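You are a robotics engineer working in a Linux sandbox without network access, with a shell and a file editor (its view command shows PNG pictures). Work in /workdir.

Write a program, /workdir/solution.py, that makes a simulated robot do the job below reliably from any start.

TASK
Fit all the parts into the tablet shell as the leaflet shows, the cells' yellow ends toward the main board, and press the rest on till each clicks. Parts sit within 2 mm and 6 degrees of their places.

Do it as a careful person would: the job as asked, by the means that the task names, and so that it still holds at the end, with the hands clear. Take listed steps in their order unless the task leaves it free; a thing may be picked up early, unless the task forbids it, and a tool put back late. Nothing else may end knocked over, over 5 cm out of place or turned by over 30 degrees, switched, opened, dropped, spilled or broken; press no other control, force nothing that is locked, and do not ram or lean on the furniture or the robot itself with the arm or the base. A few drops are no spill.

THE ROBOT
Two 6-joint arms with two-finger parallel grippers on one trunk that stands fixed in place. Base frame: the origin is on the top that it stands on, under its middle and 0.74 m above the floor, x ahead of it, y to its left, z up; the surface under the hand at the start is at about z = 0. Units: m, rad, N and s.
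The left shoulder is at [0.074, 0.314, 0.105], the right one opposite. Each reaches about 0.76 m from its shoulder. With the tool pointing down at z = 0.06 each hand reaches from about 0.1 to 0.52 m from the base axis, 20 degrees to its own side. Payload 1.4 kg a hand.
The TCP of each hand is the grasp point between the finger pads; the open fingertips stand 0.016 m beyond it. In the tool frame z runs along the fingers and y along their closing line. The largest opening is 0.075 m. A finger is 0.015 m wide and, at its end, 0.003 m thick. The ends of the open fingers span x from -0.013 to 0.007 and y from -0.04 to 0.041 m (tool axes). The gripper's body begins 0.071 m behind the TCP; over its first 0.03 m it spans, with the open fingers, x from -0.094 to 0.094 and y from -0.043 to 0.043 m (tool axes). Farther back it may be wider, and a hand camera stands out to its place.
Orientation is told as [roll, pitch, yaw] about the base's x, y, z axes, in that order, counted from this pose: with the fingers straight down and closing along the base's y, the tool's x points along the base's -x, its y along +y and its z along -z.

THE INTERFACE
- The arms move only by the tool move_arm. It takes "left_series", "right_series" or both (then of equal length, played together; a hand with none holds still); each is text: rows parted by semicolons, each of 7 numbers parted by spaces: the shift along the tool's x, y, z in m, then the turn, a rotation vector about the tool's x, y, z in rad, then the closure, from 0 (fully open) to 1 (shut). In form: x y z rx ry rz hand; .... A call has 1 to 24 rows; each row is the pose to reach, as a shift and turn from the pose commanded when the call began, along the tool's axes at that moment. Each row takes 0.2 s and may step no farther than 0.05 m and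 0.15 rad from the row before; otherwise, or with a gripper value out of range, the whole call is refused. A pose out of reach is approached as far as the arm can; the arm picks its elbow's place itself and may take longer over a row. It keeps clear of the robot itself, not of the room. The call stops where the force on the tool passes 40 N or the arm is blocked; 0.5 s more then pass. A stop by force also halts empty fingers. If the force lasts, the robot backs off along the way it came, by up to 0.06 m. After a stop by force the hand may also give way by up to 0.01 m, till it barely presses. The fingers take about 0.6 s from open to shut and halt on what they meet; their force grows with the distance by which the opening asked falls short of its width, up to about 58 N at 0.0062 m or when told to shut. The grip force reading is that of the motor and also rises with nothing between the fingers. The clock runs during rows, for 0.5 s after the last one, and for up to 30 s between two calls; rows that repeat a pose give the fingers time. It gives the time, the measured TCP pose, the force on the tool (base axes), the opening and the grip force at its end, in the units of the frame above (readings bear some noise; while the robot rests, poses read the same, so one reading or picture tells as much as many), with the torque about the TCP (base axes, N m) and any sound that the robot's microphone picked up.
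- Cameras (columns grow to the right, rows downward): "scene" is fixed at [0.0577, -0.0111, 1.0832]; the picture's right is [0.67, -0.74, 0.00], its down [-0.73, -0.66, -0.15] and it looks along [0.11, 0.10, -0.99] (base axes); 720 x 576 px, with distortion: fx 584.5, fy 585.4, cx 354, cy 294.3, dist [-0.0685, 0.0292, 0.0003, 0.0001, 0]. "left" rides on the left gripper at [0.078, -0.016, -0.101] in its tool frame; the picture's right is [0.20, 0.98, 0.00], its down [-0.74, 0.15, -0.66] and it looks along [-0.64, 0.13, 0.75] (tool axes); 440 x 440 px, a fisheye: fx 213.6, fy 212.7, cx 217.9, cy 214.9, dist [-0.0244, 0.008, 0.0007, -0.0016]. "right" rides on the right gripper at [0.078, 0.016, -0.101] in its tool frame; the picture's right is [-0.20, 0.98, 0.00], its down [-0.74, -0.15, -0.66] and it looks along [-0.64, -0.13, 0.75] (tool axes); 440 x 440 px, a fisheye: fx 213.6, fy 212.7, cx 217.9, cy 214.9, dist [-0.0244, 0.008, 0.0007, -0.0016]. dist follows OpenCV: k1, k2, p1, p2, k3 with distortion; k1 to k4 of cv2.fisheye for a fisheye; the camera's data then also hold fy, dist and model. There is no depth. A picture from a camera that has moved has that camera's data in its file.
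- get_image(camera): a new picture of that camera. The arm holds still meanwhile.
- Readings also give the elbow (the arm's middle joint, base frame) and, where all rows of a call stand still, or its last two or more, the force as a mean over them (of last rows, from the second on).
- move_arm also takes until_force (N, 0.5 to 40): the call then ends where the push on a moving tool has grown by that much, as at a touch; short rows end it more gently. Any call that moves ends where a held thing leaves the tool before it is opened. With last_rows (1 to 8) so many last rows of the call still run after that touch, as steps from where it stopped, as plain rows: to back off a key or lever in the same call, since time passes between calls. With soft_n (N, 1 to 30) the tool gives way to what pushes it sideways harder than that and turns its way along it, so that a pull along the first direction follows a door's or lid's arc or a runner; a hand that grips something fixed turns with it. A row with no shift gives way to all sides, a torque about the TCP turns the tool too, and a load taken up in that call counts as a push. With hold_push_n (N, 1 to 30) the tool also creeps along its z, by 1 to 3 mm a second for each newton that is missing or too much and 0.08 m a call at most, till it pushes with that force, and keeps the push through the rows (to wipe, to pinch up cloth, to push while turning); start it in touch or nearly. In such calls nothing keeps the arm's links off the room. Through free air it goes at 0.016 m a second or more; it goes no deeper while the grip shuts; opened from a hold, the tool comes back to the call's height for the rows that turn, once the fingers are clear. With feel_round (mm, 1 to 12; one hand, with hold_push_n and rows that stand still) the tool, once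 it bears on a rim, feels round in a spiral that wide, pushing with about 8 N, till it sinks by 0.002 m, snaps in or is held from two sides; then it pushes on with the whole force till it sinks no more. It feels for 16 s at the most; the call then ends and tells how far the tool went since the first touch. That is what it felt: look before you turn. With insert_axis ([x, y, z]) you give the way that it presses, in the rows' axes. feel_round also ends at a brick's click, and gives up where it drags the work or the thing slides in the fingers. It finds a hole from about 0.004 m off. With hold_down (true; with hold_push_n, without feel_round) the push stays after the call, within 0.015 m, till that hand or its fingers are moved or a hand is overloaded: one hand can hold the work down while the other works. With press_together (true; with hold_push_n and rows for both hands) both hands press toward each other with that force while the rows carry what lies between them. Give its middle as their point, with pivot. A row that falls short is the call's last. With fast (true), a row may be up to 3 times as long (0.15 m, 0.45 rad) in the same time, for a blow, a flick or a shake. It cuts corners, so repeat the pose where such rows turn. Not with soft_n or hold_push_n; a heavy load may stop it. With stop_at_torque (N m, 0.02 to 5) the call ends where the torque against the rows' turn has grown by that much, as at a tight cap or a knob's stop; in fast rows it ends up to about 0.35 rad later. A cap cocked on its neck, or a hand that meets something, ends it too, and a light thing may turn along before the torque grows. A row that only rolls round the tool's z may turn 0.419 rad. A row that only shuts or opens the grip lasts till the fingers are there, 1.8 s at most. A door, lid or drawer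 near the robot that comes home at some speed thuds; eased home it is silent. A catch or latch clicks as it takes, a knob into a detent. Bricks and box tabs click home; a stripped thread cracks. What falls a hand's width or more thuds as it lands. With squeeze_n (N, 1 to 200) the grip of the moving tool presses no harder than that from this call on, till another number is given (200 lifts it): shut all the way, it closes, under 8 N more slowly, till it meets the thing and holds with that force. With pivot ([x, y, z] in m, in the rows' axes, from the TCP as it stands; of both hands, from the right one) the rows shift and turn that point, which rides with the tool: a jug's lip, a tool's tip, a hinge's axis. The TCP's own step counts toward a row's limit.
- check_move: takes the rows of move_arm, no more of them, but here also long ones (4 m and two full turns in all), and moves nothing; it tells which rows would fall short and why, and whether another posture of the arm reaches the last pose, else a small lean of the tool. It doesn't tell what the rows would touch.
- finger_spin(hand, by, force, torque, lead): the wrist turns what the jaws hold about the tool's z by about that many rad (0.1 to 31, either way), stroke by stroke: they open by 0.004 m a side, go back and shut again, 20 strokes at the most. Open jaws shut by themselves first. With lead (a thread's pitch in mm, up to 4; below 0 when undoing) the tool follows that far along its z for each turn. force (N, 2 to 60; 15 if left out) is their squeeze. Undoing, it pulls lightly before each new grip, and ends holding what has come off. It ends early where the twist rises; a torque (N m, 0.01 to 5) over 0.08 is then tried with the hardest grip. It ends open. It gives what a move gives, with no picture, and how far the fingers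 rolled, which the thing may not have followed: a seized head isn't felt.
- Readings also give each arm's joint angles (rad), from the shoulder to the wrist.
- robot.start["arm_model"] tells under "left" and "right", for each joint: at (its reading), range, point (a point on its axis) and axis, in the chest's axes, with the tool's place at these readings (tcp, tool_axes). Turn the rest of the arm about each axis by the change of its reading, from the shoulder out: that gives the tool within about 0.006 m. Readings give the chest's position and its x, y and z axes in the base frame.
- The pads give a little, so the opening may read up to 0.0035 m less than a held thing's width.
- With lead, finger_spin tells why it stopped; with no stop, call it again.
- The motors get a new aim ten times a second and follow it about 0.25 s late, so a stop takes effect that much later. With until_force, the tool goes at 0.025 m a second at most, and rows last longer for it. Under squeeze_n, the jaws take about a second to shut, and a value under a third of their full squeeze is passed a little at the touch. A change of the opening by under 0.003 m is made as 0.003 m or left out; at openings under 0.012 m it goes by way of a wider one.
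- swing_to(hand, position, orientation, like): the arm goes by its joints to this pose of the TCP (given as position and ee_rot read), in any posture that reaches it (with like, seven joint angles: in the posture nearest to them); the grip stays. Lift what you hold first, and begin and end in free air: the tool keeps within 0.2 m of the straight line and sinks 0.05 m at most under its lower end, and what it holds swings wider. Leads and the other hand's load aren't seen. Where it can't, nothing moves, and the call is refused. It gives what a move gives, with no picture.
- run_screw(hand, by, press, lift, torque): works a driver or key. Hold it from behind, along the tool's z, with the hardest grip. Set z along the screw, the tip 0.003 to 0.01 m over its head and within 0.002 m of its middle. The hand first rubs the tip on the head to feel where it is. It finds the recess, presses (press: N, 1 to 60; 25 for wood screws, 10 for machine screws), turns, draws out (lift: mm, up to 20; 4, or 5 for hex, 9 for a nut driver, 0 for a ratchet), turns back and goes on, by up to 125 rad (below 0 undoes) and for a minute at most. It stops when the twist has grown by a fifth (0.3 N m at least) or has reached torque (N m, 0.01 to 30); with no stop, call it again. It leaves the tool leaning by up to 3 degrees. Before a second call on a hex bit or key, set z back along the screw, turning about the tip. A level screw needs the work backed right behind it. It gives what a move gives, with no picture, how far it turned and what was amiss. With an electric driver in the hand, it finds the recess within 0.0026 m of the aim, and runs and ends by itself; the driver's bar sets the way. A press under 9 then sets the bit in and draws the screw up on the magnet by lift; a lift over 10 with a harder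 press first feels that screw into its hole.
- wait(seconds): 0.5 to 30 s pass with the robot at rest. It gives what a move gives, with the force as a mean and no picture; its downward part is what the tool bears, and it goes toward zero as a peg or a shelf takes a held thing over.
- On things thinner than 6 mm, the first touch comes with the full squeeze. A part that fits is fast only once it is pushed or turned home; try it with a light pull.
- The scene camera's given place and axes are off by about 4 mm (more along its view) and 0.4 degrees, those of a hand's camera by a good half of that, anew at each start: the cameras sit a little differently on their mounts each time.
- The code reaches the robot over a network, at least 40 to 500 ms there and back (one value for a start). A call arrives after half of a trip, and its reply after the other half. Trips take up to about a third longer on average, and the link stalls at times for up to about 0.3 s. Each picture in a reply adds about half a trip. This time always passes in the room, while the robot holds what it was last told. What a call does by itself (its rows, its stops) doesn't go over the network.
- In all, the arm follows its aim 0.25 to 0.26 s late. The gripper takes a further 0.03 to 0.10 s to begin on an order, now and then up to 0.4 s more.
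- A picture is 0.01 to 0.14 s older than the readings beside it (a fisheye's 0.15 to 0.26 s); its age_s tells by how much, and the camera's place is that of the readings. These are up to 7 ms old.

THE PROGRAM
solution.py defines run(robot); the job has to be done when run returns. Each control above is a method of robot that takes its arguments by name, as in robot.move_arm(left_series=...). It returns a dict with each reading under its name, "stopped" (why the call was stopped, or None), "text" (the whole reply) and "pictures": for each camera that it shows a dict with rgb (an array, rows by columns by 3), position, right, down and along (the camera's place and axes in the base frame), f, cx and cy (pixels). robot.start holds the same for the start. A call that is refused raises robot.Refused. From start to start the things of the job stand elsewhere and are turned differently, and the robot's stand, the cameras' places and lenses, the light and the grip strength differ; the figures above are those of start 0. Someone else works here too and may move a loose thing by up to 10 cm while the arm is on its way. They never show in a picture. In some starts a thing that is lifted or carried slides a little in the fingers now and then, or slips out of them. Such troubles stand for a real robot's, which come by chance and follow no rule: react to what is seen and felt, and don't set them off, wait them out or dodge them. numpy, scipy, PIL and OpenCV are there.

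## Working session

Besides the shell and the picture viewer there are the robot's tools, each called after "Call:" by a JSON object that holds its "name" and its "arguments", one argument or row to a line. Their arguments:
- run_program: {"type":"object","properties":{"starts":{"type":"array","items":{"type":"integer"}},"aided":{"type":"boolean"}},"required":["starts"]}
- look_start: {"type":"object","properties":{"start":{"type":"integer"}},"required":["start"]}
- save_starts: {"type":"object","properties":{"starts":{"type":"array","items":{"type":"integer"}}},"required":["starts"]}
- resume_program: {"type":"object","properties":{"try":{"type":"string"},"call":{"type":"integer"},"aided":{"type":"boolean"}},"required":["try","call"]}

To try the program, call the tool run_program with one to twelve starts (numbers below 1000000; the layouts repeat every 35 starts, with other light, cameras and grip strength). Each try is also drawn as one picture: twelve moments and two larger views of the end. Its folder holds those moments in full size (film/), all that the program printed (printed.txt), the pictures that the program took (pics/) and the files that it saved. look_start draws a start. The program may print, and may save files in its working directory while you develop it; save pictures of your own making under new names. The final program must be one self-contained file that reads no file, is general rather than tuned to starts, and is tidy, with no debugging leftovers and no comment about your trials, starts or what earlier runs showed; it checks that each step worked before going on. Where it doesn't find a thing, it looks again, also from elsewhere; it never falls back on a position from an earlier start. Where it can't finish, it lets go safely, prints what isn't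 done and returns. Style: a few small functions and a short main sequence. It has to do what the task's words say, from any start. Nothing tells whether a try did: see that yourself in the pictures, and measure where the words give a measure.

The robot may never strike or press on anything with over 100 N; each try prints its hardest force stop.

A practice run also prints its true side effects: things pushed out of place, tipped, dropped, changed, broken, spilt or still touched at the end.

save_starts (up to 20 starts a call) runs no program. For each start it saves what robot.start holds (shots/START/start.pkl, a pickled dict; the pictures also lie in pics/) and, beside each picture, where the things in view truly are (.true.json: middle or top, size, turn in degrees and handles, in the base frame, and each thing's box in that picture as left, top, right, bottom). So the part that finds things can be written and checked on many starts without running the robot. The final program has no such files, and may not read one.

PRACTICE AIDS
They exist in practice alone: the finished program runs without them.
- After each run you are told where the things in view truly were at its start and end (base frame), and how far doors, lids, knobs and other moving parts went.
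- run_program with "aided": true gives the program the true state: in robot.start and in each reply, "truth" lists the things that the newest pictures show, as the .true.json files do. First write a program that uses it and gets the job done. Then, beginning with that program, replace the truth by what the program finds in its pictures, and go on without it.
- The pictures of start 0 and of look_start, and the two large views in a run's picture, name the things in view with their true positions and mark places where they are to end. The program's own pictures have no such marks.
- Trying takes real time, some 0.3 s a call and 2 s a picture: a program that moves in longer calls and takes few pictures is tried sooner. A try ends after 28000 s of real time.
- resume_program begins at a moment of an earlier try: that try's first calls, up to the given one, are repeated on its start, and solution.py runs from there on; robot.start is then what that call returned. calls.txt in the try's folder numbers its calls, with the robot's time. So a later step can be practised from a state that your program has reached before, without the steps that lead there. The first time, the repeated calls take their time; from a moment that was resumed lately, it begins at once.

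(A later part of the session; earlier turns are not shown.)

```bash
cd /workdir && cat src/p8_job.py
```

```text
# ---------------------------------------------------------------- the job

AWKWARD = 12
NUDGED, SLID = [3, 3, 1.5, 60, 60, 100], [1.5, .5, 2, 60, 100, 30]


def close_in(bench, arm, part, goal, tolerance, tries):
    """Move and look till the tool, or the part that it holds, is where the goal wants it; false if it won't get there."""
    held = part.parent is arm.tool
    for attempt in range(tries + 4):
        if not arm.go(goal()):
            return False
        part.loosen([.03, .03, .1, 3, 3, 3] if held else [.15, .15, .1, 3, 3, 3])
        seen = bench.look(arm, part, SLID, blind=part.name in SHINY) if held else bench.look(arm, part, steady=True)
        point = part.local if held else np.eye(4)
        miss = twist(inv(goal() @ point) @ arm.tool.pose() @ point) / MM
        note('   miss', miss, '%.2f' % seen)  # dev
        if 0 <= seen < part.faint / 4 and not held:
            return False
        if seen >= 0 and (abs(miss) < np.array(tolerance) * (1 + attempt / 10 + (attempt >= tries) / 2)).all():
            return True
    return False


def approach(bench, part):
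    """Bring a hand over a part and choose a way to take it as it is seen from there; None if it is not there."""
    for _ in range(4):
        way, before = plan(bench, part), part.pose()
        if not way.arm:
            break
        way.arm.opening = min(OPEN, way.width + .02)
        way.arm.travel(raised(before @ way.grip, .045))
        part.loosen([1, 1, .2, 10, 10, 25])
        seen = bench.look(way.arm, part, [8, 8, 2, 80, 80, 150])
        if seen < 0:
            part.failed.append(way.mark)
        elif seen < part.faint / (3 if part.parent in bench.trays and not part.failed else 1):
            return None
        elif norm(twist(inv(before) @ part.pose()) / [.006, .006, .002, .06, .06, .1]) < 1.5:
            break
    return way


def clasp(bench, part, way):
    """Close the fingers; tells where the part sits between them, seen while it still lies at its known height."""
    arm, closing = way.arm, way.grip[:3, 1]
    if way.shallow:
        arm.go(part.pose() @ way.grip)
        arm.push(min(22, 5 + 5 * len(part.failed)))
    arm.grip(0)
    off = twist(inv(part.pose()) @ arm.tool.pose() @ inv(way.grip))
    note('   closed', arm.width, off * 1e3, 'plan z %.1f' % (way.grip[2, 3] * 1e3), arm.force)  # dev
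    if abs(arm.width - way.width) > .003:
        arm.grip(min(OPEN, way.width + 2 * GAP))
        return None
    part.nudge(np.r_[closing * (closing @ off[:3]), 0, 0, off[5]])
    along, across = abs(closing[1::-1]).round(), abs(closing[:2]).round()
    part.loosen([*.25 + 4 * across, .05, 8, 8, 80])
    bench.world.tie(part, arm.tool, part.seen_from(arm.tool), [*.1 + 99 * along, 99, 999, 999, 999 if part.name == 'motor' else 6])
    bench.look(arm, part)
    note('   clasp', twist(way.grip @ part.seen_from(arm.tool)) * 1e3)  # dev
    return part.seen_from(arm.tool)


def descend(bench, part, way, pose, gap=GAP, tolerance=(2, 1.5, 1.3)):
    """Bring the open fingers down to where they are to shut, given the pose to take the part at."""
    arm, above = way.arm, lambda height: lambda: raised(pose() @ way.grip, height)
    arm.grip(min(OPEN, way.width + 2 * gap + .001))
    return (close_in(bench, arm, part, above(.011), [1.3, 1.3, 3, 40, 40, 40], 4)
            and close_in(bench, arm, part, above(.003 * way.shallow), np.r_[tolerance, 60, 60, 40] + np.eye(6)[2] * way.shallow, 4))


def tucked(bench, part):
    """The shift that draws a part out from under the shell's edge; zero if it is free."""
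    ticks = np.linspace(-1, 1, 21)
    x, y, z = apply(part.seen_from(bench.shell), part.corners.max(0) * list(itertools.product(ticks, ticks, [0]))).T
    depth = np.where((abs(x) < .125) & (z < .014), .085 - abs(y), 0).max()
    return bench.shell.pose()[:3, 1] * np.sign(y.mean()) * (depth + .004) * (depth > 0)


def pick(bench, part, way):
    """Take a part and lift it; false unless it is in the fingers."""
    if not descend(bench, part, way, part.pose):
        return False
    arm, held, aside = way.arm, clasp(bench, part, way), tucked(bench, part)
    if held is not None and aside.any():
        note('   tucked', aside * 1e3)  # dev
        arm.shift(aside + (0, 0, .005), (.2, .5, .8, 1, 1))
    if way.shallow or aside.any():
        arm.ease()
    else:
        arm.rise(.035, 4)
    if held is not None and holds(way):
        part.put(arm.tool, held, [.15, .15, .5, 25, 25, 10])
    return part.parent is arm.tool


def place(bench, part, way):
    """Carry the held part to just over its target; false if it doesn't get there."""
    arm, target = way.arm, lambda: bench.shell.pose() @ way.target
    above = lambda height: lambda: raised(target() @ inv(part.local), height)
    if not arm.travel(above(.03)()) or not holds(way):
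        return False
    seen = bench.look(arm, part, SLID)
    height = release_height(bench, part, target(), inv(part.local), way.width)
    note('   in hand', twist(way.grip @ part.local) * 1e3, 'release', height, '%.2f' % seen)  # dev
    slack = 3 if not way.target[2, 3] else .35 if part.name == 'cell' else .5
    return (close_in(bench, arm, part, above(height + .005), [2, 2, 3, 60, 60, 60], 2) and
            close_in(bench, arm, part, above(height), [slack, slack, 1.2, 40, 40, slack / part.radius], 10))


def holds(way):
    return way.arm.width > way.width - .003


def lower(bench, part, way):
    """Bring a held part straight down till it is just clear of what lies below."""
    arm, others = way.arm, bench.known(part)
    footprint, height = bench.ground(part, part.pose(), 1)
    room = min(*apply(part.pose(), footprint)[:, 2] - height, finger_room(arm.tool.pose(), way.width, .002, others))
    arm.go(raised(arm.tool.pose(), min(0, .004 - room)), 4)


def release(bench, part, way):
    """Open as wide as there is room, come clear and see where the part lies; false if it is not seen."""
    arm, tool = way.arm, way.arm.tool.pose()
    note('   drop', holds(way) and offset(bench, part, way.target))  # dev
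    gaps = [gap for gap in (.006, .004, .003) if finger_room(tool, way.width, gap, bench.known(part)) > 0
            and finger_room(tool, way.width + 2 * gap, 0, [part]) > -MM]
    if holds(way) and norm(offset(bench, part, way.target)[:2]) < 5:
        pose = part.seen_from(bench.shell)
        part.put(bench.shell, flat(*pose[:2, 3], way.target[2, 3] + MM, heading(pose)), [1, 1, 1, 25, 25, 25])
    else:
        bench.settle(part)
    arm.grip(min(OPEN, way.width + 2 * max(gaps, default=.002)))
    arm.rise(.022)
    return bench.look(arm, part, NUDGED) > part.faint / 2


def touch(bench, part, spot, wanted=lambda: True):
    """Set shut fingertips on a spot of a part if that is still wanted after a look; gives their arm if they got there."""
    point = lambda: apply(part.pose(), [*np.array(spot) * MM, .01])
    arm, turn = pressing(bench, point() - [0, 0, .007])
    if arm is None:
        return None

    def above(height=.0035):
        pose = flat(*point()) @ turn
        return raised(pose, height - finger_room(pose, 0, 0, bench.known()))

    arm.opening = 0
    arm.travel(above(.025))
    arm.grip(0)
    if arm.width > .004:
        arm.grip(arm.width + .008)
    part.loosen([.5, .5, .2, 5, 5, 15])
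    bench.look(arm, part, NUDGED if part.seat is None else None)
    note('   laid', offset(bench, part, min(free_seats(bench, part), key=lambda seat: norm(offset(bench, part, seat)[:2]))))  # dev
    if part.found and not arm.opening and wanted() and close_in(bench, arm, part, above, [1.2, 1.2, 1.7, 90, 90, 90], 5):
        arm.go(above(0))
        return arm


def drag(bench, part):
    """Slide a part under the fingertips to where it is easier to take; false if that can't be done."""
    shift = better_place(bench, part)
    arm = shift is not None and touch(bench, part, (0, 0))
    if arm:
        note('   drag', shift * 1e3)  # dev
        arm.push(5)
        arm.push(5, shift)
        arm.ease()
        part.put(None, flat(*shift) @ part.pose(), [4, 4, 2, 50, 50, 100])
    return bool(arm)


def carry(bench, part):
    """Take a part to its seat or a place to regrip it; false if it is then not seen."""
    way = approach(bench, part)
    if not way:
        part.decoys.append(part.place())
        return False
    part.last = part.place()
    if way.cost > AWKWARD and drag(bench, part):
        return True
    if not way.arm:
        part.decoys.append(part.place())
        return False
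    if not pick(bench, part, way):
        part.failed.append(way.mark)
        if not way.arm.go(raised(part.pose() @ way.grip, .03)):
            way.arm.ease()
        part.loosen([2, 2, .5, 30, 30, 60])
        return True
    if not any(place(bench, part, way) for _ in range(3) if holds(way)) and holds(way):
        lower(bench, part, way)
    part.last = part.place()
    return release(bench, part, way)


def offset(bench, part, seat):
    return twist(inv(bench.shell.pose() @ seat) @ part.pose()) / MM


def seat_near(bench, part, within=6):
    """The seat that a part lies squarely in, within so many mm, if any."""
    for seat in free_seats(bench, part) if part.found else []:
        off = offset(bench, part, seat)
        if norm(off[:2]) < within and (abs(off[5]) < 80 or part.name == 'motor'):
            return seat


def astray(bench, part, seat):
    """How far a part's shift and its turn each take it from a seat, in mm."""
    off = offset(bench, part, seat)
    return norm(off[:2]), .6 * abs(off[5]) * part.radius * (part.name != 'motor')


def centre(bench, part, seat):
    """Square a part that lies beside its seat by narrowing the fingers till one is at the seat's edge; false if they can't."""
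    off, home = offset(bench, part, seat)[:3] * (MM, MM, 0), lambda: raised(bench.shell.pose() @ seat, MM / 2)
    gap, (shifted, turned) = .0025 + max(.0016, abs(off).max()), astray(bench, part, seat)
    poses, widths, shallow, marks, costs = grips(bench, part, home(), gap, False)
    across = poses[:, :3, 1] @ off
    useful = ((abs(across) > .55 * norm(off)) | (turned > shifted)) & (costs < 9) & (widths / 2 + abs(across) < OPEN / 2 - .0015)
    arm, k = choose(bench, home() @ poses, np.where(useful, costs - 2000 * abs(across), np.inf))
    if arm is None:
        return False
    side = np.sign(across[k]) * (shifted > turned)
    way = Way(0, arm, poses[k] @ flat(y=-side * MM / 2), widths[k], shallow[k], marks[k], seat)
    note('   centre', off * 1e3, arm.side, way.mark, way.shallow)  # dev
    arm.opening = opening = min(OPEN, way.width + 2 * gap + .001)
    arm.travel(raised(home() @ way.grip, .025))
    if bench.look(arm, part, NUDGED) and descend(bench, part, way, home, gap, (1.5, .5, .7)):
        if way.shallow:
            arm.go(home() @ way.grip)
            arm.push(3)
        aside = twist(inv(home() @ poses[k]) @ arm.tool.pose())[1]
        arm.grip(way.width + 2 * max(0, -side * aside), 6)
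        note('   squeezed', arm.width * 1e3, aside * 1e3, twist(inv(home() @ poses[k]) @ arm.tool.pose()) * 1e3)  # dev
        arm.grip(opening)
        part.nudge(np.r_[-poses[k, :3, 1] * across[k], 0, 0, -offset(bench, part, seat)[5] * MM / 2])
    arm.ease()
    part.loosen([1, 1, .7, 30, 30, 20])
    bench.look(arm, part, NUDGED)
    note('   centred', offset(bench, part, seat))  # dev
    return True


def press(bench, part, spot):
    """Press a spot of a part that lies in its seat, ever harder, till it clicks."""
    arm, heard = touch(bench, part, spot, lambda: seat_near(bench, part, 1.8) is not None), len(bench.sounds)
    if arm is None:
        return
    for force in (13, 22, 30, 30):
        if 'snap' in bench.sounds[heard:] or not arm.push(force):
            break
        note('   press', spot, force, arm.force, bench.sounds[heard:])  # dev
    arm.ease()
    if 'snap' not in bench.sounds[heard:]:
        part.loosen([.7, .7, .7, 20, 20, 20])
        bench.look(arm, part, NUDGED)


def fitted(bench, part, heard):
    """True if a part is in a seat: a cell lying flat in it, anything else having clicked since so many sounds."""
    seat = seat_near(bench, part)
    if seat is not None and part.name == 'cell':
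        return (abs(offset(bench, part, seat)) < [.9, .9, 1.2, 20, 20, 25]).all()
    return seat is not None and bench.sounds[heard:][-1:] == ['snap']


def fasten(bench, part, heard):
    """If a part lies at a seat, get it home; true if it is then fitted."""
    note('   lies', offset(bench, part, min(free_seats(bench, part), key=lambda seat: norm(offset(bench, part, seat)[:2]))))  # dev
    spots, presses, allowed = itertools.cycle(PRESS.get(part.name, [(0, 0)])), 0, 1.1
    for _ in range(6):
        seat = seat_near(bench, part)
        if seat is None or fitted(bench, part, heard):
            break
        miss = max(astray(bench, part, seat))
        if (part.name == 'cell' or miss > allowed) and centre(bench, part, seat):
            presses, allowed = 0, 1.6
        elif miss < 1.6 and part.name != 'cell' and presses < 3:
            press(bench, part, next(spots))
            presses, allowed = presses + 1, 0 if presses else .7
        else:
            break
    if not fitted(bench, part, heard):
        return False
    part.seat = seat_near(bench, part)
    part.put(bench.shell, part.seat, [.3, .3, .2, 3, 3, 8])
    bench.look(next(arm for arm in bench.arms if not arm.parked), part)
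    note('   DONE', part.name, offset(bench, part, part.seat))  # dev
    return True


def fit_in(bench, part):
    """Get one part into a seat, however often it has to be found and taken again."""
    part.last, heard = part.place(), len(bench.sounds)
    for attempt in range(15):
        note('PART', part.name, attempt)  # dev
        if not (part.found and carry(bench, part)):
            part.found = False
            bench.seek([part], part.last, NEARBY)
        if fasten(bench, part, heard):
            return
    raise Unfinished(f'the {part.name} does not stay in its seat')


def secure(bench, last):
    """Press again, nearest first, as long as a part that has clicked is heard to have come loose."""
    latched = [part for part in bench.parts if part.seat is not None and part.name != 'cell']
    loose = lambda: bench.sounds.count('snap') - bench.sounds.count('pop') < len(latched)
    for part in sorted(latched, key=lambda part: norm(part.place() - last.place())):
        if loose():
            note('SECURE', part.name)  # dev
            press(bench, part, PRESS.get(part.name, [(0, 0)])[0])
    if loose():
        raise Unfinished('a part has come loose')


def assemble(bench):
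    for name in SEATS:
        for part in sorted((part for part in bench.parts if part.name == name), key=lambda part: -part.place()[2]):
            fit_in(bench, part)
            secure(bench, part)


def run(robot):
    bench = Bench(robot)
    try:
        bench.survey()
        assemble(bench)
    except Unfinished as trouble:
        print(f'Stopped, as {trouble}. Not fitted:', ', '.join(part.name for part in bench.parts if part.seat is None))
    for arm in bench.arms:
        arm.park(True)
```

```bash
cd /workdir && cat src/p6_bench.py src/p7_plan.py
```

```text
# ---------------------------------------------------------------- what lies where

FOUND = .5
NEARBY, EVERYWHERE = .11, .7
EYE, SIGHT = np.array([.078, 0, -.118]), np.array([(-.65, 0, .76), (-.76, 0, -.65)])


class Unfinished(Exception):
    pass


class Thing(Body):
    def __init__(self, world, name):
        super().__init__(world, None, np.eye(4), [0] * 6, SHAPES[name])
        self.name, self.found, self.seat, self.failed, self.decoys = name, False, None, [], []
        self.corners = np.concatenate([solid.corners for solid in self.solids])
        self.radius = norm(self.corners[:, :2], axis=1).max()
        self.faint = .15 if name in SHINY else .3
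        self.basis = np.diag([1, 1, 1, 1, 1, name != 'motor'])

    def place(self):
        return self.pose()[:3, 3]


def headroom(points, things, margin=0):
    """How far each point can sink till it meets the table or one of the things."""
    room = points[..., 2].copy()
    for thing in things:
        pose = thing.pose()
        near = norm(points[..., :2] - pose[:2, 3], axis=-1) < thing.radius + margin
        for solid in thing.solids if near.any() else []:
            normals = solid.normals @ pose[:3, :3].T
            gap = (points[near] - pose[:3, 3]) @ normals.T - solid.offsets - margin * (abs(normals[:, 2]) < .7)
            up = normals[:, 2] >= 0
            meets = gap / (normals[:, 2] + np.where(up, 1e-6, -1e-6))
            enter, leave = meets[:, up].max(1), meets[:, ~up].min(1)
            room[near] = np.minimum(room[near], np.where(enter <= leave, enter, np.inf))
    return room


class Bench:
    """The arms, the shell, the trays and the parts, and the ways to find and follow them."""

    def __init__(self, robot):
        self.robot, self.world, self.sounds = robot, World(), []
        self.arms = [Arm(robot, self.world, side, self.sounds) for side in ('left', 'right')]
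        self.camera = Camera(self.world, None, camera_pose(robot.start['pictures']['scene']), [4, 4, 6, 7, 7, 7])
        self.shell, self.trays = Thing(self.world, 'shell'), [Thing(self.world, name) for name in STANDS]
        self.shell.local, self.parts = flat(.3, .1, 0, -np.pi / 2), []
        for tray in self.trays:
            for name, x, y, yaw in STANDS[tray.name]:
                self.parts.append(Thing(self.world, name))
                if name not in STREWN:
                    self.parts[-1].put(tray, flat(x * MM, y * MM, .012, np.radians(yaw)), [.4, .4, .1, 2, 2, 10])

    def known(self, but=None):
        return [thing for thing in [self.shell, *self.trays, *self.parts] if thing.found and thing is not but]

    def around(self, view):
        """The known things that are near enough to count in a picture, and the fingers."""
        eye = view.camera.pose()[:3, 3]
        things = [thing for thing in self.known() if norm(thing.place()[:2] - eye[:2]) < thing.radius + 1.3 * eye[2]]
        return things + sum([arm.fingers for arm in self.arms if arm.camera is view.camera], [])

    def track(self, view, but):
        """Fit the known things, but some, to a picture; gives the shell or tray that fills most of it if that doesn't match."""
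        things, saved, fits = self.around(view), self.world.save(), []
        wanted = [thing for thing in things if thing not in but and thing.parent not in but[1:]]
        for rough, stages in (1, STAGES[1:]), (1, STAGES), (3, STAGES[1:]):
            sketch = fit(self.world, view, things, wanted, rough, stages)
            if sketch is None:
                return None
            fits.append((sketch.support(*wanted)[0], sketch, self.world.save()))
            self.world.restore(saved)
            if fits[-1][0] > .78:
                break
        _, sketch, fitted = max(fits, key=lambda found: found[0])
        share, points, stand = max([(*sketch.support(stand), stand) for stand in [self.shell, *self.trays]], key=lambda mark: mark[1])
        self.world.restore(fitted)  # dev
        record('track', view, sketch, stand.name, share, points)  # dev
        self.world.restore(saved)  # dev
        if share < .4 and points > 80:
            return stand
        self.world.restore(fitted)
        view.known = sketch

    def orient(self, view, part=None, steady=False):
        """Place a picture among the known things, searching for one that is not where it should be; false if it is needed and not found.

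        The part in question counts among them only if it is steady."""
        doubtful = None if steady else part
        stand = self.track(view, [doubtful])
        if not stand:
            return True
        before = self.world.save()
        if not self.find(stand, view, stand.place(), .14):
            below = norm(stand.place()[:2] - view.camera.pose()[:2, 3]) < stand.radius + .06
            needed = stand is self.shell and below or part and stand is part.parent
            return not needed and not self.track(view, [doubtful, stand])
        pose, moved = stand.seen_from(view.camera), self.world.save()
        self.world.restore(before)
        if not self.world.tie(stand, view.camera, pose, [3, 3, 3, 15, 15, 15]):
            note('   moved', stand.name)  # dev
            self.world.restore(moved)
        return not self.track(view, [doubtful])

    def match(self, view, thing, rough):
        """Fit one thing, with what it carries, to a picture.

        Tells how well it is seen, at how many points, and how much that counts where it wasn't known to lie."""
        things = self.around(view)
        things += [thing] * (thing not in things)
        wanted = [other for other in things if other is thing or other.parent is thing]
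        sketch = fit(self.world, view, things, wanted, rough)
        share, points = sketch.support(*wanted) if sketch else (0, 0)
        (likeness, visible), weight = sketch.likeness(thing) if points else (0, 0), 1
        if points and thing in self.parts:
            weight = min(1, .25 + visible) ** 2 * min(1, points / 20) * (sketch.novelty(thing, view.known) if view.known else 1)
        elif points:
            weight = min(1, points / 250)
        record('match', view, sketch, thing.name, share, points, likeness, weight, *thing.place()[:2] * 1e3)  # dev
        return share * likeness, points, weight

    def bareness(self, view, part):
        """Share of the known edges under a part that show in a picture all the same."""
        others = [thing for thing in self.around(view) if thing is not part]
        sketch = Sketch(view, others)
        if not sketch.trace(others):
            return 0
        sketch.compare(2, .25)
        sketch.pull(np.zeros(len(sketch.points)), .5)
        view.known = sketch
        return sketch.bareness(part)

    def look(self, arm, part, slack=None, steady=False, blind=False):
        """Follow the hand and a part in a new picture; tells how well the part is seen, below 0 if nothing fits.

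        A part that matches clearly better within the slack around its place is taken to have moved;
        one whose place shows bare is lost.
        A blind look follows the hand alone."""
        view = arm.view()
        if not self.orient(view, part, steady):
            arm.rest()
            return -1
        if blind:
            return 0
        before = self.world.save()
        score, points, _ = self.match(view, part, 0)
        best, bar = self.world.save(), score + 2 / np.sqrt(points + 40)
        for _ in range(2):
            if slack and bar < .85:
                self.world.restore(before)
                part.loosen(slack)
                other = self.match(view, part, 2)[0]
                if other > bar:
                    note('   shifted', twist(inv(before[1][self.world.bodies.index(part)]['local']) @ part.local) * 1e3)  # dev
                    score, bar, best = other, other, self.world.save()
        if slack and score < .8 and part.parent is not arm.tool:
            self.world.restore(best)
            if self.bareness(view, part) > max(.7, score + .2):
                note('   bare', score)  # dev
                self.world.restore(before)
                part.found = False
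                return self.find(part, view, part.place(), .04)
            self.world.restore(before)
            other = score < .7 and self.find(part, view, part.place(), .04, max(FOUND, bar))
            if other:
                return other
        self.world.restore(best)
        return score

    def lay(self, thing, pose, eye):
        """Suppose a thing at a level pose, slid along the line of sight till it rests on what is known."""
        thing.found = True
        if thing not in self.parts:
            thing.put(None, pose, [15, 15, .5, 3, 3, 80])
            for part in self.parts:
                part.found |= part.parent is thing
            return
        guess = pose[:3, 3].copy()
        for _ in range(2):
            height = np.percentile(self.ground(thing, pose, .8)[1], 70)
            pose = frame(guess + (eye - guess) * (height - guess[2]) / (eye[2] - guess[2]), pose[:3, :3])
        thing.put(None, pose, [6, 6, 3, 90, 90, 100])

    def ground(self, part, pose, share):
        """Points on that share of a part's underside, and the height of what is known to lie below them."""
        ticks = np.linspace(-share, share, 11)
        footprint = part.corners.max(0) * list(itertools.product(ticks, ticks, [0]))
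        points = apply(pose, footprint)
        return footprint, points[:, 2] - headroom(points, self.known(part))

    def settle(self, part):
        """Suppose a part tilted as it would come to rest on what is under it."""
        x, y, _ = part.place()
        level = flat(x, y, 0, heading(part.pose()))
        footprint, height = self.ground(part, level, 1)
        plane = optimize.linprog([1, 0, 0], -np.c_[np.ones(len(height)), footprint[:, :2]], -height, bounds=(None, None)).x
        pitch, roll = np.arcsin(np.clip(plane[1:], -.7, .7))
        part.put(None, level @ frame((0, 0, plane[0]), (roll, -pitch, 0)), [3, 3, 1.5, 50, 50, 60])

    def allowed(self, thing, place):
        """False for places off the table, on the leaflet or taken by a like part."""
        if not self.shell.found:
            return .1 < place[0] < .5
        x, y, _ = apply(inv(self.shell.pose()), place)
        twins = [other for other in self.known(thing) if other.name == thing.name]
        left, far = (-.58, .3 if x < -.24 else .17) if thing.name in (*STREWN, *STANDS) else (-.42, .15)
        return (-.36 < y < far and left < x < .52
                and all(norm(twin.place()[:2] - place[:2]) > .8 * twin.corners.max(0)[:2].min() for twin in twins))

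    def find(self, thing, view, centre, reach, bar=FOUND):
        """Search a picture for a thing within reach of a place; tells how well it is seen, 0 if not above the bar."""
        eye, saved, best = view.camera.pose()[:3, 3], self.world.save(), (bar, None)
        if thing in self.parts:
            pitch, span = max(eye[2] / view.focal, thing.radius / 18), np.pi / SYMMETRY.get(thing.name, 2)
            guesses = search(view, thing.solids, centre, reach, pitch, .012, heading(thing.pose()) + np.array([-span, span]))
        else:
            load = [solid.moved(part.local) for part in self.parts if part.parent is thing for solid in part.solids]
            pitch = .007 if thing is self.shell else .004
            guesses = search(view, thing.solids + load, centre, reach, pitch, 0, (-2.5, -.6))
        guesses = [pose for _, pose in guesses if abs(pose[:2, 3] - centre[:2]).max() < reach + .01 and self.allowed(thing, pose[:3, 3])]
        for pose in guesses[:6] if thing in self.parts else guesses[:2] * 3:
            self.lay(thing, pose, eye)
            score, _, weight = self.match(view, thing, 2)
            score *= weight * .75 ** sum(norm(decoy - thing.place()) < thing.radius for decoy in thing.decoys)
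            if score > best[0]:
                best = score, self.world.save()
            self.world.restore(saved)
        if best[1] and thing in self.parts:
            self.world.restore(best[1])
            self.settle(thing)
            score, _, weight = self.match(view, thing, 1)
            if score * weight > .95 * best[0]:
                best = score * weight, self.world.save()
                note('   settled', thing.pose()[2, :2] * 1e3)  # dev
        if best[1]:
            self.world.restore(best[1])
            note('found', thing.name, 'score %.2f' % best[0], thing.place() * 1e3, np.degrees(heading(thing.pose())))  # dev
        return best[0] if best[1] else 0

    def use(self, arm):
        self.arms[1 - self.arms.index(arm)].park(True)
        arm.park(False)
        return arm

    def overlook(self, spots, weights, sharp):
        """A picture that shows much of these spots, best from within a distance; lowers the weights of those it shows."""
        places = RANDOM.normal(RANDOM.choice(spots, 800, p=weights / weights.sum()), .06)
        poses = np.array([flat(x if self.shell.found else min(x, .33), y, z, yaw) @ frame(turn=(0, lean, 0)) @ DOWN for (x, y, _), z, yaw, lean
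                          in zip(places, *RANDOM.uniform((.06, -2.5, -.4), (.15, 2.5, 0), (800, 3)).T)])
        sights = (spots - poses[:, None, :3, 3]) @ poses[:, :3, :3] - EYE
        ahead, down = np.moveaxis(unit(sights) @ SIGHT.T, -1, 0)
        shown = (ahead > .68) * (down < -.22) * np.minimum(1, sharp / norm(sights, axis=-1)) ** 4
        arm, k = choose(self, poses, -3 * np.log(shown @ weights + 1e-9), 2.5)
        if arm is None:
            return self.scene()
        arm.opening = OPEN
        arm.travel(poses[k])
        weights *= 1 - .85 * shown[k]
        return arm.view()

    def scene(self):
        return View(self.robot.get_image(camera='scene')['pictures']['scene'], self.camera)

    def seek(self, things, place, reach):
        """Look around a place, ever farther and from other sides, till all these things are found."""
        grid = itertools.product(np.arange(0, .56, .025), np.arange(-.9, .7, .025), [.01])
        spots = np.array([spot for spot in grid if self.allowed(things[0], spot)])
        weights, size = (1 + (norm(spots - place, axis=1) / reach) ** 2) ** -3, min(thing.radius for thing in things)
        for k in range(30):
            view = self.scene() if k % 5 == 0 and size > .04 else self.overlook(spots, weights, .17 + 3 * size)
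            eye = view.camera.pose()[:3, 3]
            area = min((place, min(EVERYWHERE, reach * (1 + k / 8))), (eye, 1.3 * eye[2]), key=lambda area: area[1])
            for thing in things if self.orient(view) else []:
                if not thing.found:
                    self.find(thing, view, *area, np.clip(FOUND + .05 - k / 100, .35, FOUND))
            if all(thing.found for thing in things):
                return
        raise Unfinished(f'the {next(thing.name for thing in things if not thing.found)} is not found')

    def survey(self):
        for arm in self.arms:
            arm.sync()
            fit(self.world, arm.view(), arm.fingers, arm.fingers)
        self.seek([self.shell], np.array([.28, -.15, 0]), .4)
        self.orient(self.scene())
        note('scene', self.shell.place() * 1e3, np.degrees(heading(self.shell.pose())))  # dev
        self.seek(self.trays + [part for part in self.parts if not part.parent], self.shell.place(), EVERYWHERE)


# ---------------------------------------------------------------- choosing a grip

HULL = np.array([(.076, 0, -.14, 1), (-.01, .064, -.09, 1), (-.01, -.064, -.09, 1), (-.056, 0, -.13, 1)])
BULK = np.array([.015, .03, .03, .06, .055])
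GAP, EDGE = .0035, .005
Way = collections.namedtuple('Way', 'cost arm grip width shallow mark target')


def strain(bench, arm, poses):
    """Cost of bringing the tool to each pose and just above it: infinite out of reach, high near obstacles."""
    links, both = arm.links, np.array([poses, raised(poses, .015)])
    angles, miss = links.inverse(both)
    reached = ((norm(miss[..., :3], axis=-1) < MM) & (norm(miss[..., 3:], axis=-1) < .01)).all(0)
    spare = np.minimum(angles - links.limits[0], links.limits[1] - angles).min((0, -1))
    hull = np.concatenate([np.swapaxes(poses @ HULL.T, -1, -2), links.wrists(angles[0])[..., None, :]], -2)[..., :3]
    x, y, z = np.moveaxis(apply(inv(bench.shell.pose()), hull), -1, 0)
    base = np.where(z < .19, .085 - norm(hull[..., :2] - links.base[:2], axis=-1), -1)
    post, wall, table = .08 - norm(hull[..., :2] - (-.04, 0), axis=-1), x - .5, .02 - z
    leaflet, rack = np.minimum(y - .18 - .25 * z, .26 - abs(x - .04)), np.minimum(y - .16 - .6 * z, -.4 - x)
    crowded = np.maximum(0, (np.max([base, post, wall, table, leaflet, rack], 0) + BULK).max(-1))
    reached &= (wall + BULK).max(-1) < .024
    for posture in arm.barred:
        reached &= norm((angles[0] - posture) / [.1, .1, .1, .1, .1, .3], axis=-1) > 1
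    return np.where(reached, 12 * np.maximum(0, .2 - spare) + 20 * np.maximum(0, .85 - angles[0, ..., 2]) + 150 * crowded, np.inf)


def finger_room(poses, widths, gap, things):
    """How far the tool can sink from each pose, with the fingers anywhere from widths apart to gap wider a side."""
    rings = [(x, y, 0) for x in (-.0053, -.0018, .0018, .0053) for y in np.linspace(0, gap + .0028, 3)]
    rings += [(x, y, z) for x, z in ((-.0085, -.004), (-.012, -.008), (-.017, -.013)) for y in (.001, gap + .0035)]
    points = np.array(rings) + np.multiply.outer(widths, [0, .5, 0])[..., None, :]
    points = np.concatenate([points, points * [1, -1, 1]], -2)
    points = points @ np.swapaxes(poses[..., :3, :3], -1, -2) + poses[..., None, :3, 3]
    return headroom(points, things, .0007).min(-1)


def grips(bench, part, pose, gap=GAP, lifting=True):
    """Ways to take a part at a pose: tool poses in its axes, widths, whether the tips must touch down, marks, costs.

    They touch down where they can't get enough of the part's sides between them otherwise,
    but not beside a ledge that they would then grip too. Narrow grips leave the part on the camera's side."""
    ways = itertools.product(enumerate(HANDLES[part.name]), (0, 2), np.arange(-6, 7) / 10, (0, -.15, .15))
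    poses, sizes, marks, costs = [], [], [], []
    for (k, (x, y, quarter, *size)), half, lean, roll in ways:
        if lean < -.25 or not roll:
            poses.append(flat(x * MM, y * MM, 0, (quarter + half) * np.pi / 2) @ frame(turn=(roll, lean, 0)) @ DOWN)
            sizes.append(size)
            marks.append((k, half, lean > .15))
            hidden = poses[-1][:2, 0] @ (x, y) * MM / part.radius * (size[0] < 13)
            costs.append(4 * abs(lean) + 12 * lean ** 2 + 25 * abs(roll) + .06 * np.hypot(x, y) + .01 * size[0] + 1.6 * hidden
                         + 1.5 * part.failed.count(marks[-1]))
    poses, (widths, top, lowest) = np.array(poses), np.transpose(sizes) * MM
    dip = .0053 * abs(poses[:, 2, 0])
    footprint, height = bench.ground(part, pose, 1)
    afloat = min(0, pose[2, 3]) + max(0, (apply(pose, footprint)[:, 2] - height).min() - MM)
    ground, outer = [np.maximum(lowest + dip, afloat - finger_room(pose @ poses, *sweep, bench.known(part)))
                     for sweep in ((widths, gap), (widths + 2 * gap, 0))]
    bite = top + dip - ground
    scant = bite < (.004 if lifting else .002)
    ledge = scant & (ground > outer + MM) & lifting
    shallow = scant & ~ledge
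    tipping = (lowest > 0) & (headroom(apply(pose, poses[:, :3, 3] + (0, 0, .002)), bench.known(part)) > .005)
    poses[:, 2, 3] = np.where(shallow, ground, np.maximum(top - .0045 + dip / 2, ground + .0007))
    costs = costs + np.maximum(0, .003 - bite) * 700 + 4 * (bite < .0016) + 8 * (bite < .0005) + 3 * tipping + 3 * ledge
    return poses, widths, shallow, marks, costs


def release_height(bench, part, target, poses, widths):
    """How high above a target the part is let go, so that the fingers stay clear."""
    return np.maximum(.0033, .0012 - finger_room(target @ poses, widths, .002, bench.known(part)))


def choose(bench, poses, costs, limit=np.inf):
    """The arm and the number of the cheapest tool pose within a limit of strain that the robot agrees to, if there is one."""
    while True:
        strains = np.array([strain(bench, arm, poses) for arm in bench.arms])
        moves = [3 * arm.parked + norm(twist(inv(arm.tool.pose()) @ poses)[:, 3:], axis=1) / 2 for arm in bench.arms]
        total = np.where(strains < limit, strains, np.inf) + costs + moves
        a, k = np.unravel_index(total.argmin(), total.shape)
        if total[a, k] == np.inf:
            return None, None
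        if bench.use(bench.arms[a]).admits(poses[k]):
            return bench.arms[a], k


def pressing(bench, point):
    """The arm and the turn of its tool for pressing on a point with the lower edge of the fingertips."""
    ways = list(itertools.product(np.arange(16) * np.pi / 8, (-.12, -.25, -.4, -.55, -.7, .12, .25, .4)))
    turns = np.array([flat(yaw=yaw) @ frame(turn=(0, lean, 0)) @ DOWN @ flat(np.sign(lean) * EDGE) for yaw, lean in ways])
    poses, leans = flat(*point) @ turns, np.array(ways)[:, 1]
    room = finger_room(poses, np.zeros(len(poses)), 0, bench.known())
    arm, k = choose(bench, poses, 5 * abs(leans) + (leans > 0) + 700 * np.maximum(0, room.max() - room - MM))
    return arm, arm and turns[k]


def free_seats(bench, part):
    seats = [flat(*np.array(seat) * MM) for seat in SEATS[part.name]]
    taken = [other.seat for other in bench.parts if other.seat is not None and other is not part]
    return [seat for seat in seats if not any(np.allclose(seat, other) for other in taken)]


def resting_spots(bench, part):
    """Free places on the table in front of the shell, in the shell's axes."""
    shell = bench.shell.pose()
    spots = [flat(x, -.097 - part.radius, 0, yaw) for x in np.arange(-2, 3) * .06 for yaw in np.arange(8) * np.pi / 4]
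    ring = np.array(list(itertools.product(np.linspace(-1, 1, 9), np.linspace(-1, 1, 9), [0]))) * (part.corners.max(0) + .012)
    points = np.array([apply(shell @ spot, ring) for spot in spots])
    free = (headroom(points, bench.known(part)) > points[..., 2] - MM).all(1)
    for x, y, _ in [(0, 0, 0)] + [arm.links.base for arm in bench.arms]:
        free &= (norm(points[..., :2] - (x, y), axis=-1) > (.11 if y else .06)).all(1)
    return [spot for spot, ok in zip(spots, free) if ok]


def cheapest(bench, part):
    """The cheapest way to take a part to a seat, or to a spot to regrip it at."""
    poses, widths, shallow, marks, costs = grips(bench, part, part.pose())
    shell, seats, ways = bench.shell.pose(), free_seats(bench, part), [Way(np.inf, *[None] * 6)]
    picks = {arm: costs + strain(bench, arm, part.pose() @ poses) + .5 * arm.parked for arm in bench.arms}

    def offer(targets, extras):
        for arm, pick in picks.items():
            best = np.argsort(pick)[:min(np.isfinite(pick).sum(), 1500 // len(targets))]
            if len(best):
                total = pick[best] + strain(bench, arm, shell @ np.array(targets)[:, None] @ poses[best])
                for target, extra, row in zip(targets, extras, total):
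                    row = row + 500 * release_height(bench, part, shell @ target, poses[best], widths[best])
                    k = best[row.argmin()]
                    ways.append(Way(row.min() + extra, arm, poses[k], widths[k], shallow[k], marks[k], target))

    offer(seats, [0] * len(seats))
    spots = resting_spots(bench, part) if min(way.cost for way in ways) > 5.7 and seats[0][2, 3] < .02 else []
    if spots:
        plain = poses[(np.array(marks)[:, 0] < 2) & (poses[:, 2, 2] < -.99)]
        onward = [strain(bench, arm, shell @ np.array(spots)[:, None] @ plain)
                  + strain(bench, arm, shell @ np.array(seats)[:, None] @ plain).min(0) for arm in bench.arms]
        offer(spots, 3 + np.min(onward, (0, 2)))
    return min(ways, key=lambda way: way.cost)


def plan(bench, part):
    """The cheapest way that the robot agrees to; its cost is infinite if there is none."""
    while True:
        way = cheapest(bench, part)
        if way.arm: note('  plan %.1f' % way.cost, way.arm.side, 'lean %.2f' % way.grip[2, 0], way.mark, way.shallow, way.target[:3, 3] * 1e3)  # dev
        poses = part.pose(), way.arm and bench.shell.pose() @ way.target
        if not way.arm or all(bench.use(way.arm).admits(pose @ way.grip) for pose in poses):
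            return way


def awkwardness(bench, part, pose):
    """Cost of the easiest grip on a part at a pose."""
    poses, *_, costs = grips(bench, part, pose)
    best = np.argsort(costs)[:200]
    return min(30, *[(costs[best] + strain(bench, arm, pose @ poses[best])).min() for arm in bench.arms])


def better_place(bench, part):
    """A shift with nothing in its way that makes a part clearly easier to take, if there is one."""
    pose, shifts = part.pose(), []
    bar = awkwardness(bench, part, pose) - 3
    for length, turn in itertools.product((.015, .035, .07), np.arange(8) * np.pi / 4):
        shift = flat(yaw=heading(pose) + turn)[:3, 0] * length
        grounds = [bench.ground(part, flat(*share * shift) @ pose, 1) for share in np.arange(1, 7) / 6]
        rise = np.array([height - apply(pose, footprint)[:, 2] for footprint, height in grounds])
        if rise.max() < .003 and bench.allowed(part, part.place() + shift):
            cost = awkwardness(bench, part, flat(*shift[:2], min(0, rise[-1].max())) @ pose)
            shifts.append((cost + 20 * length + 800 * np.ptp(rise), shift))
    cost, shift = min(shifts, key=lambda pair: pair[0], default=(bar, None))
    return shift if cost < bar else None
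```

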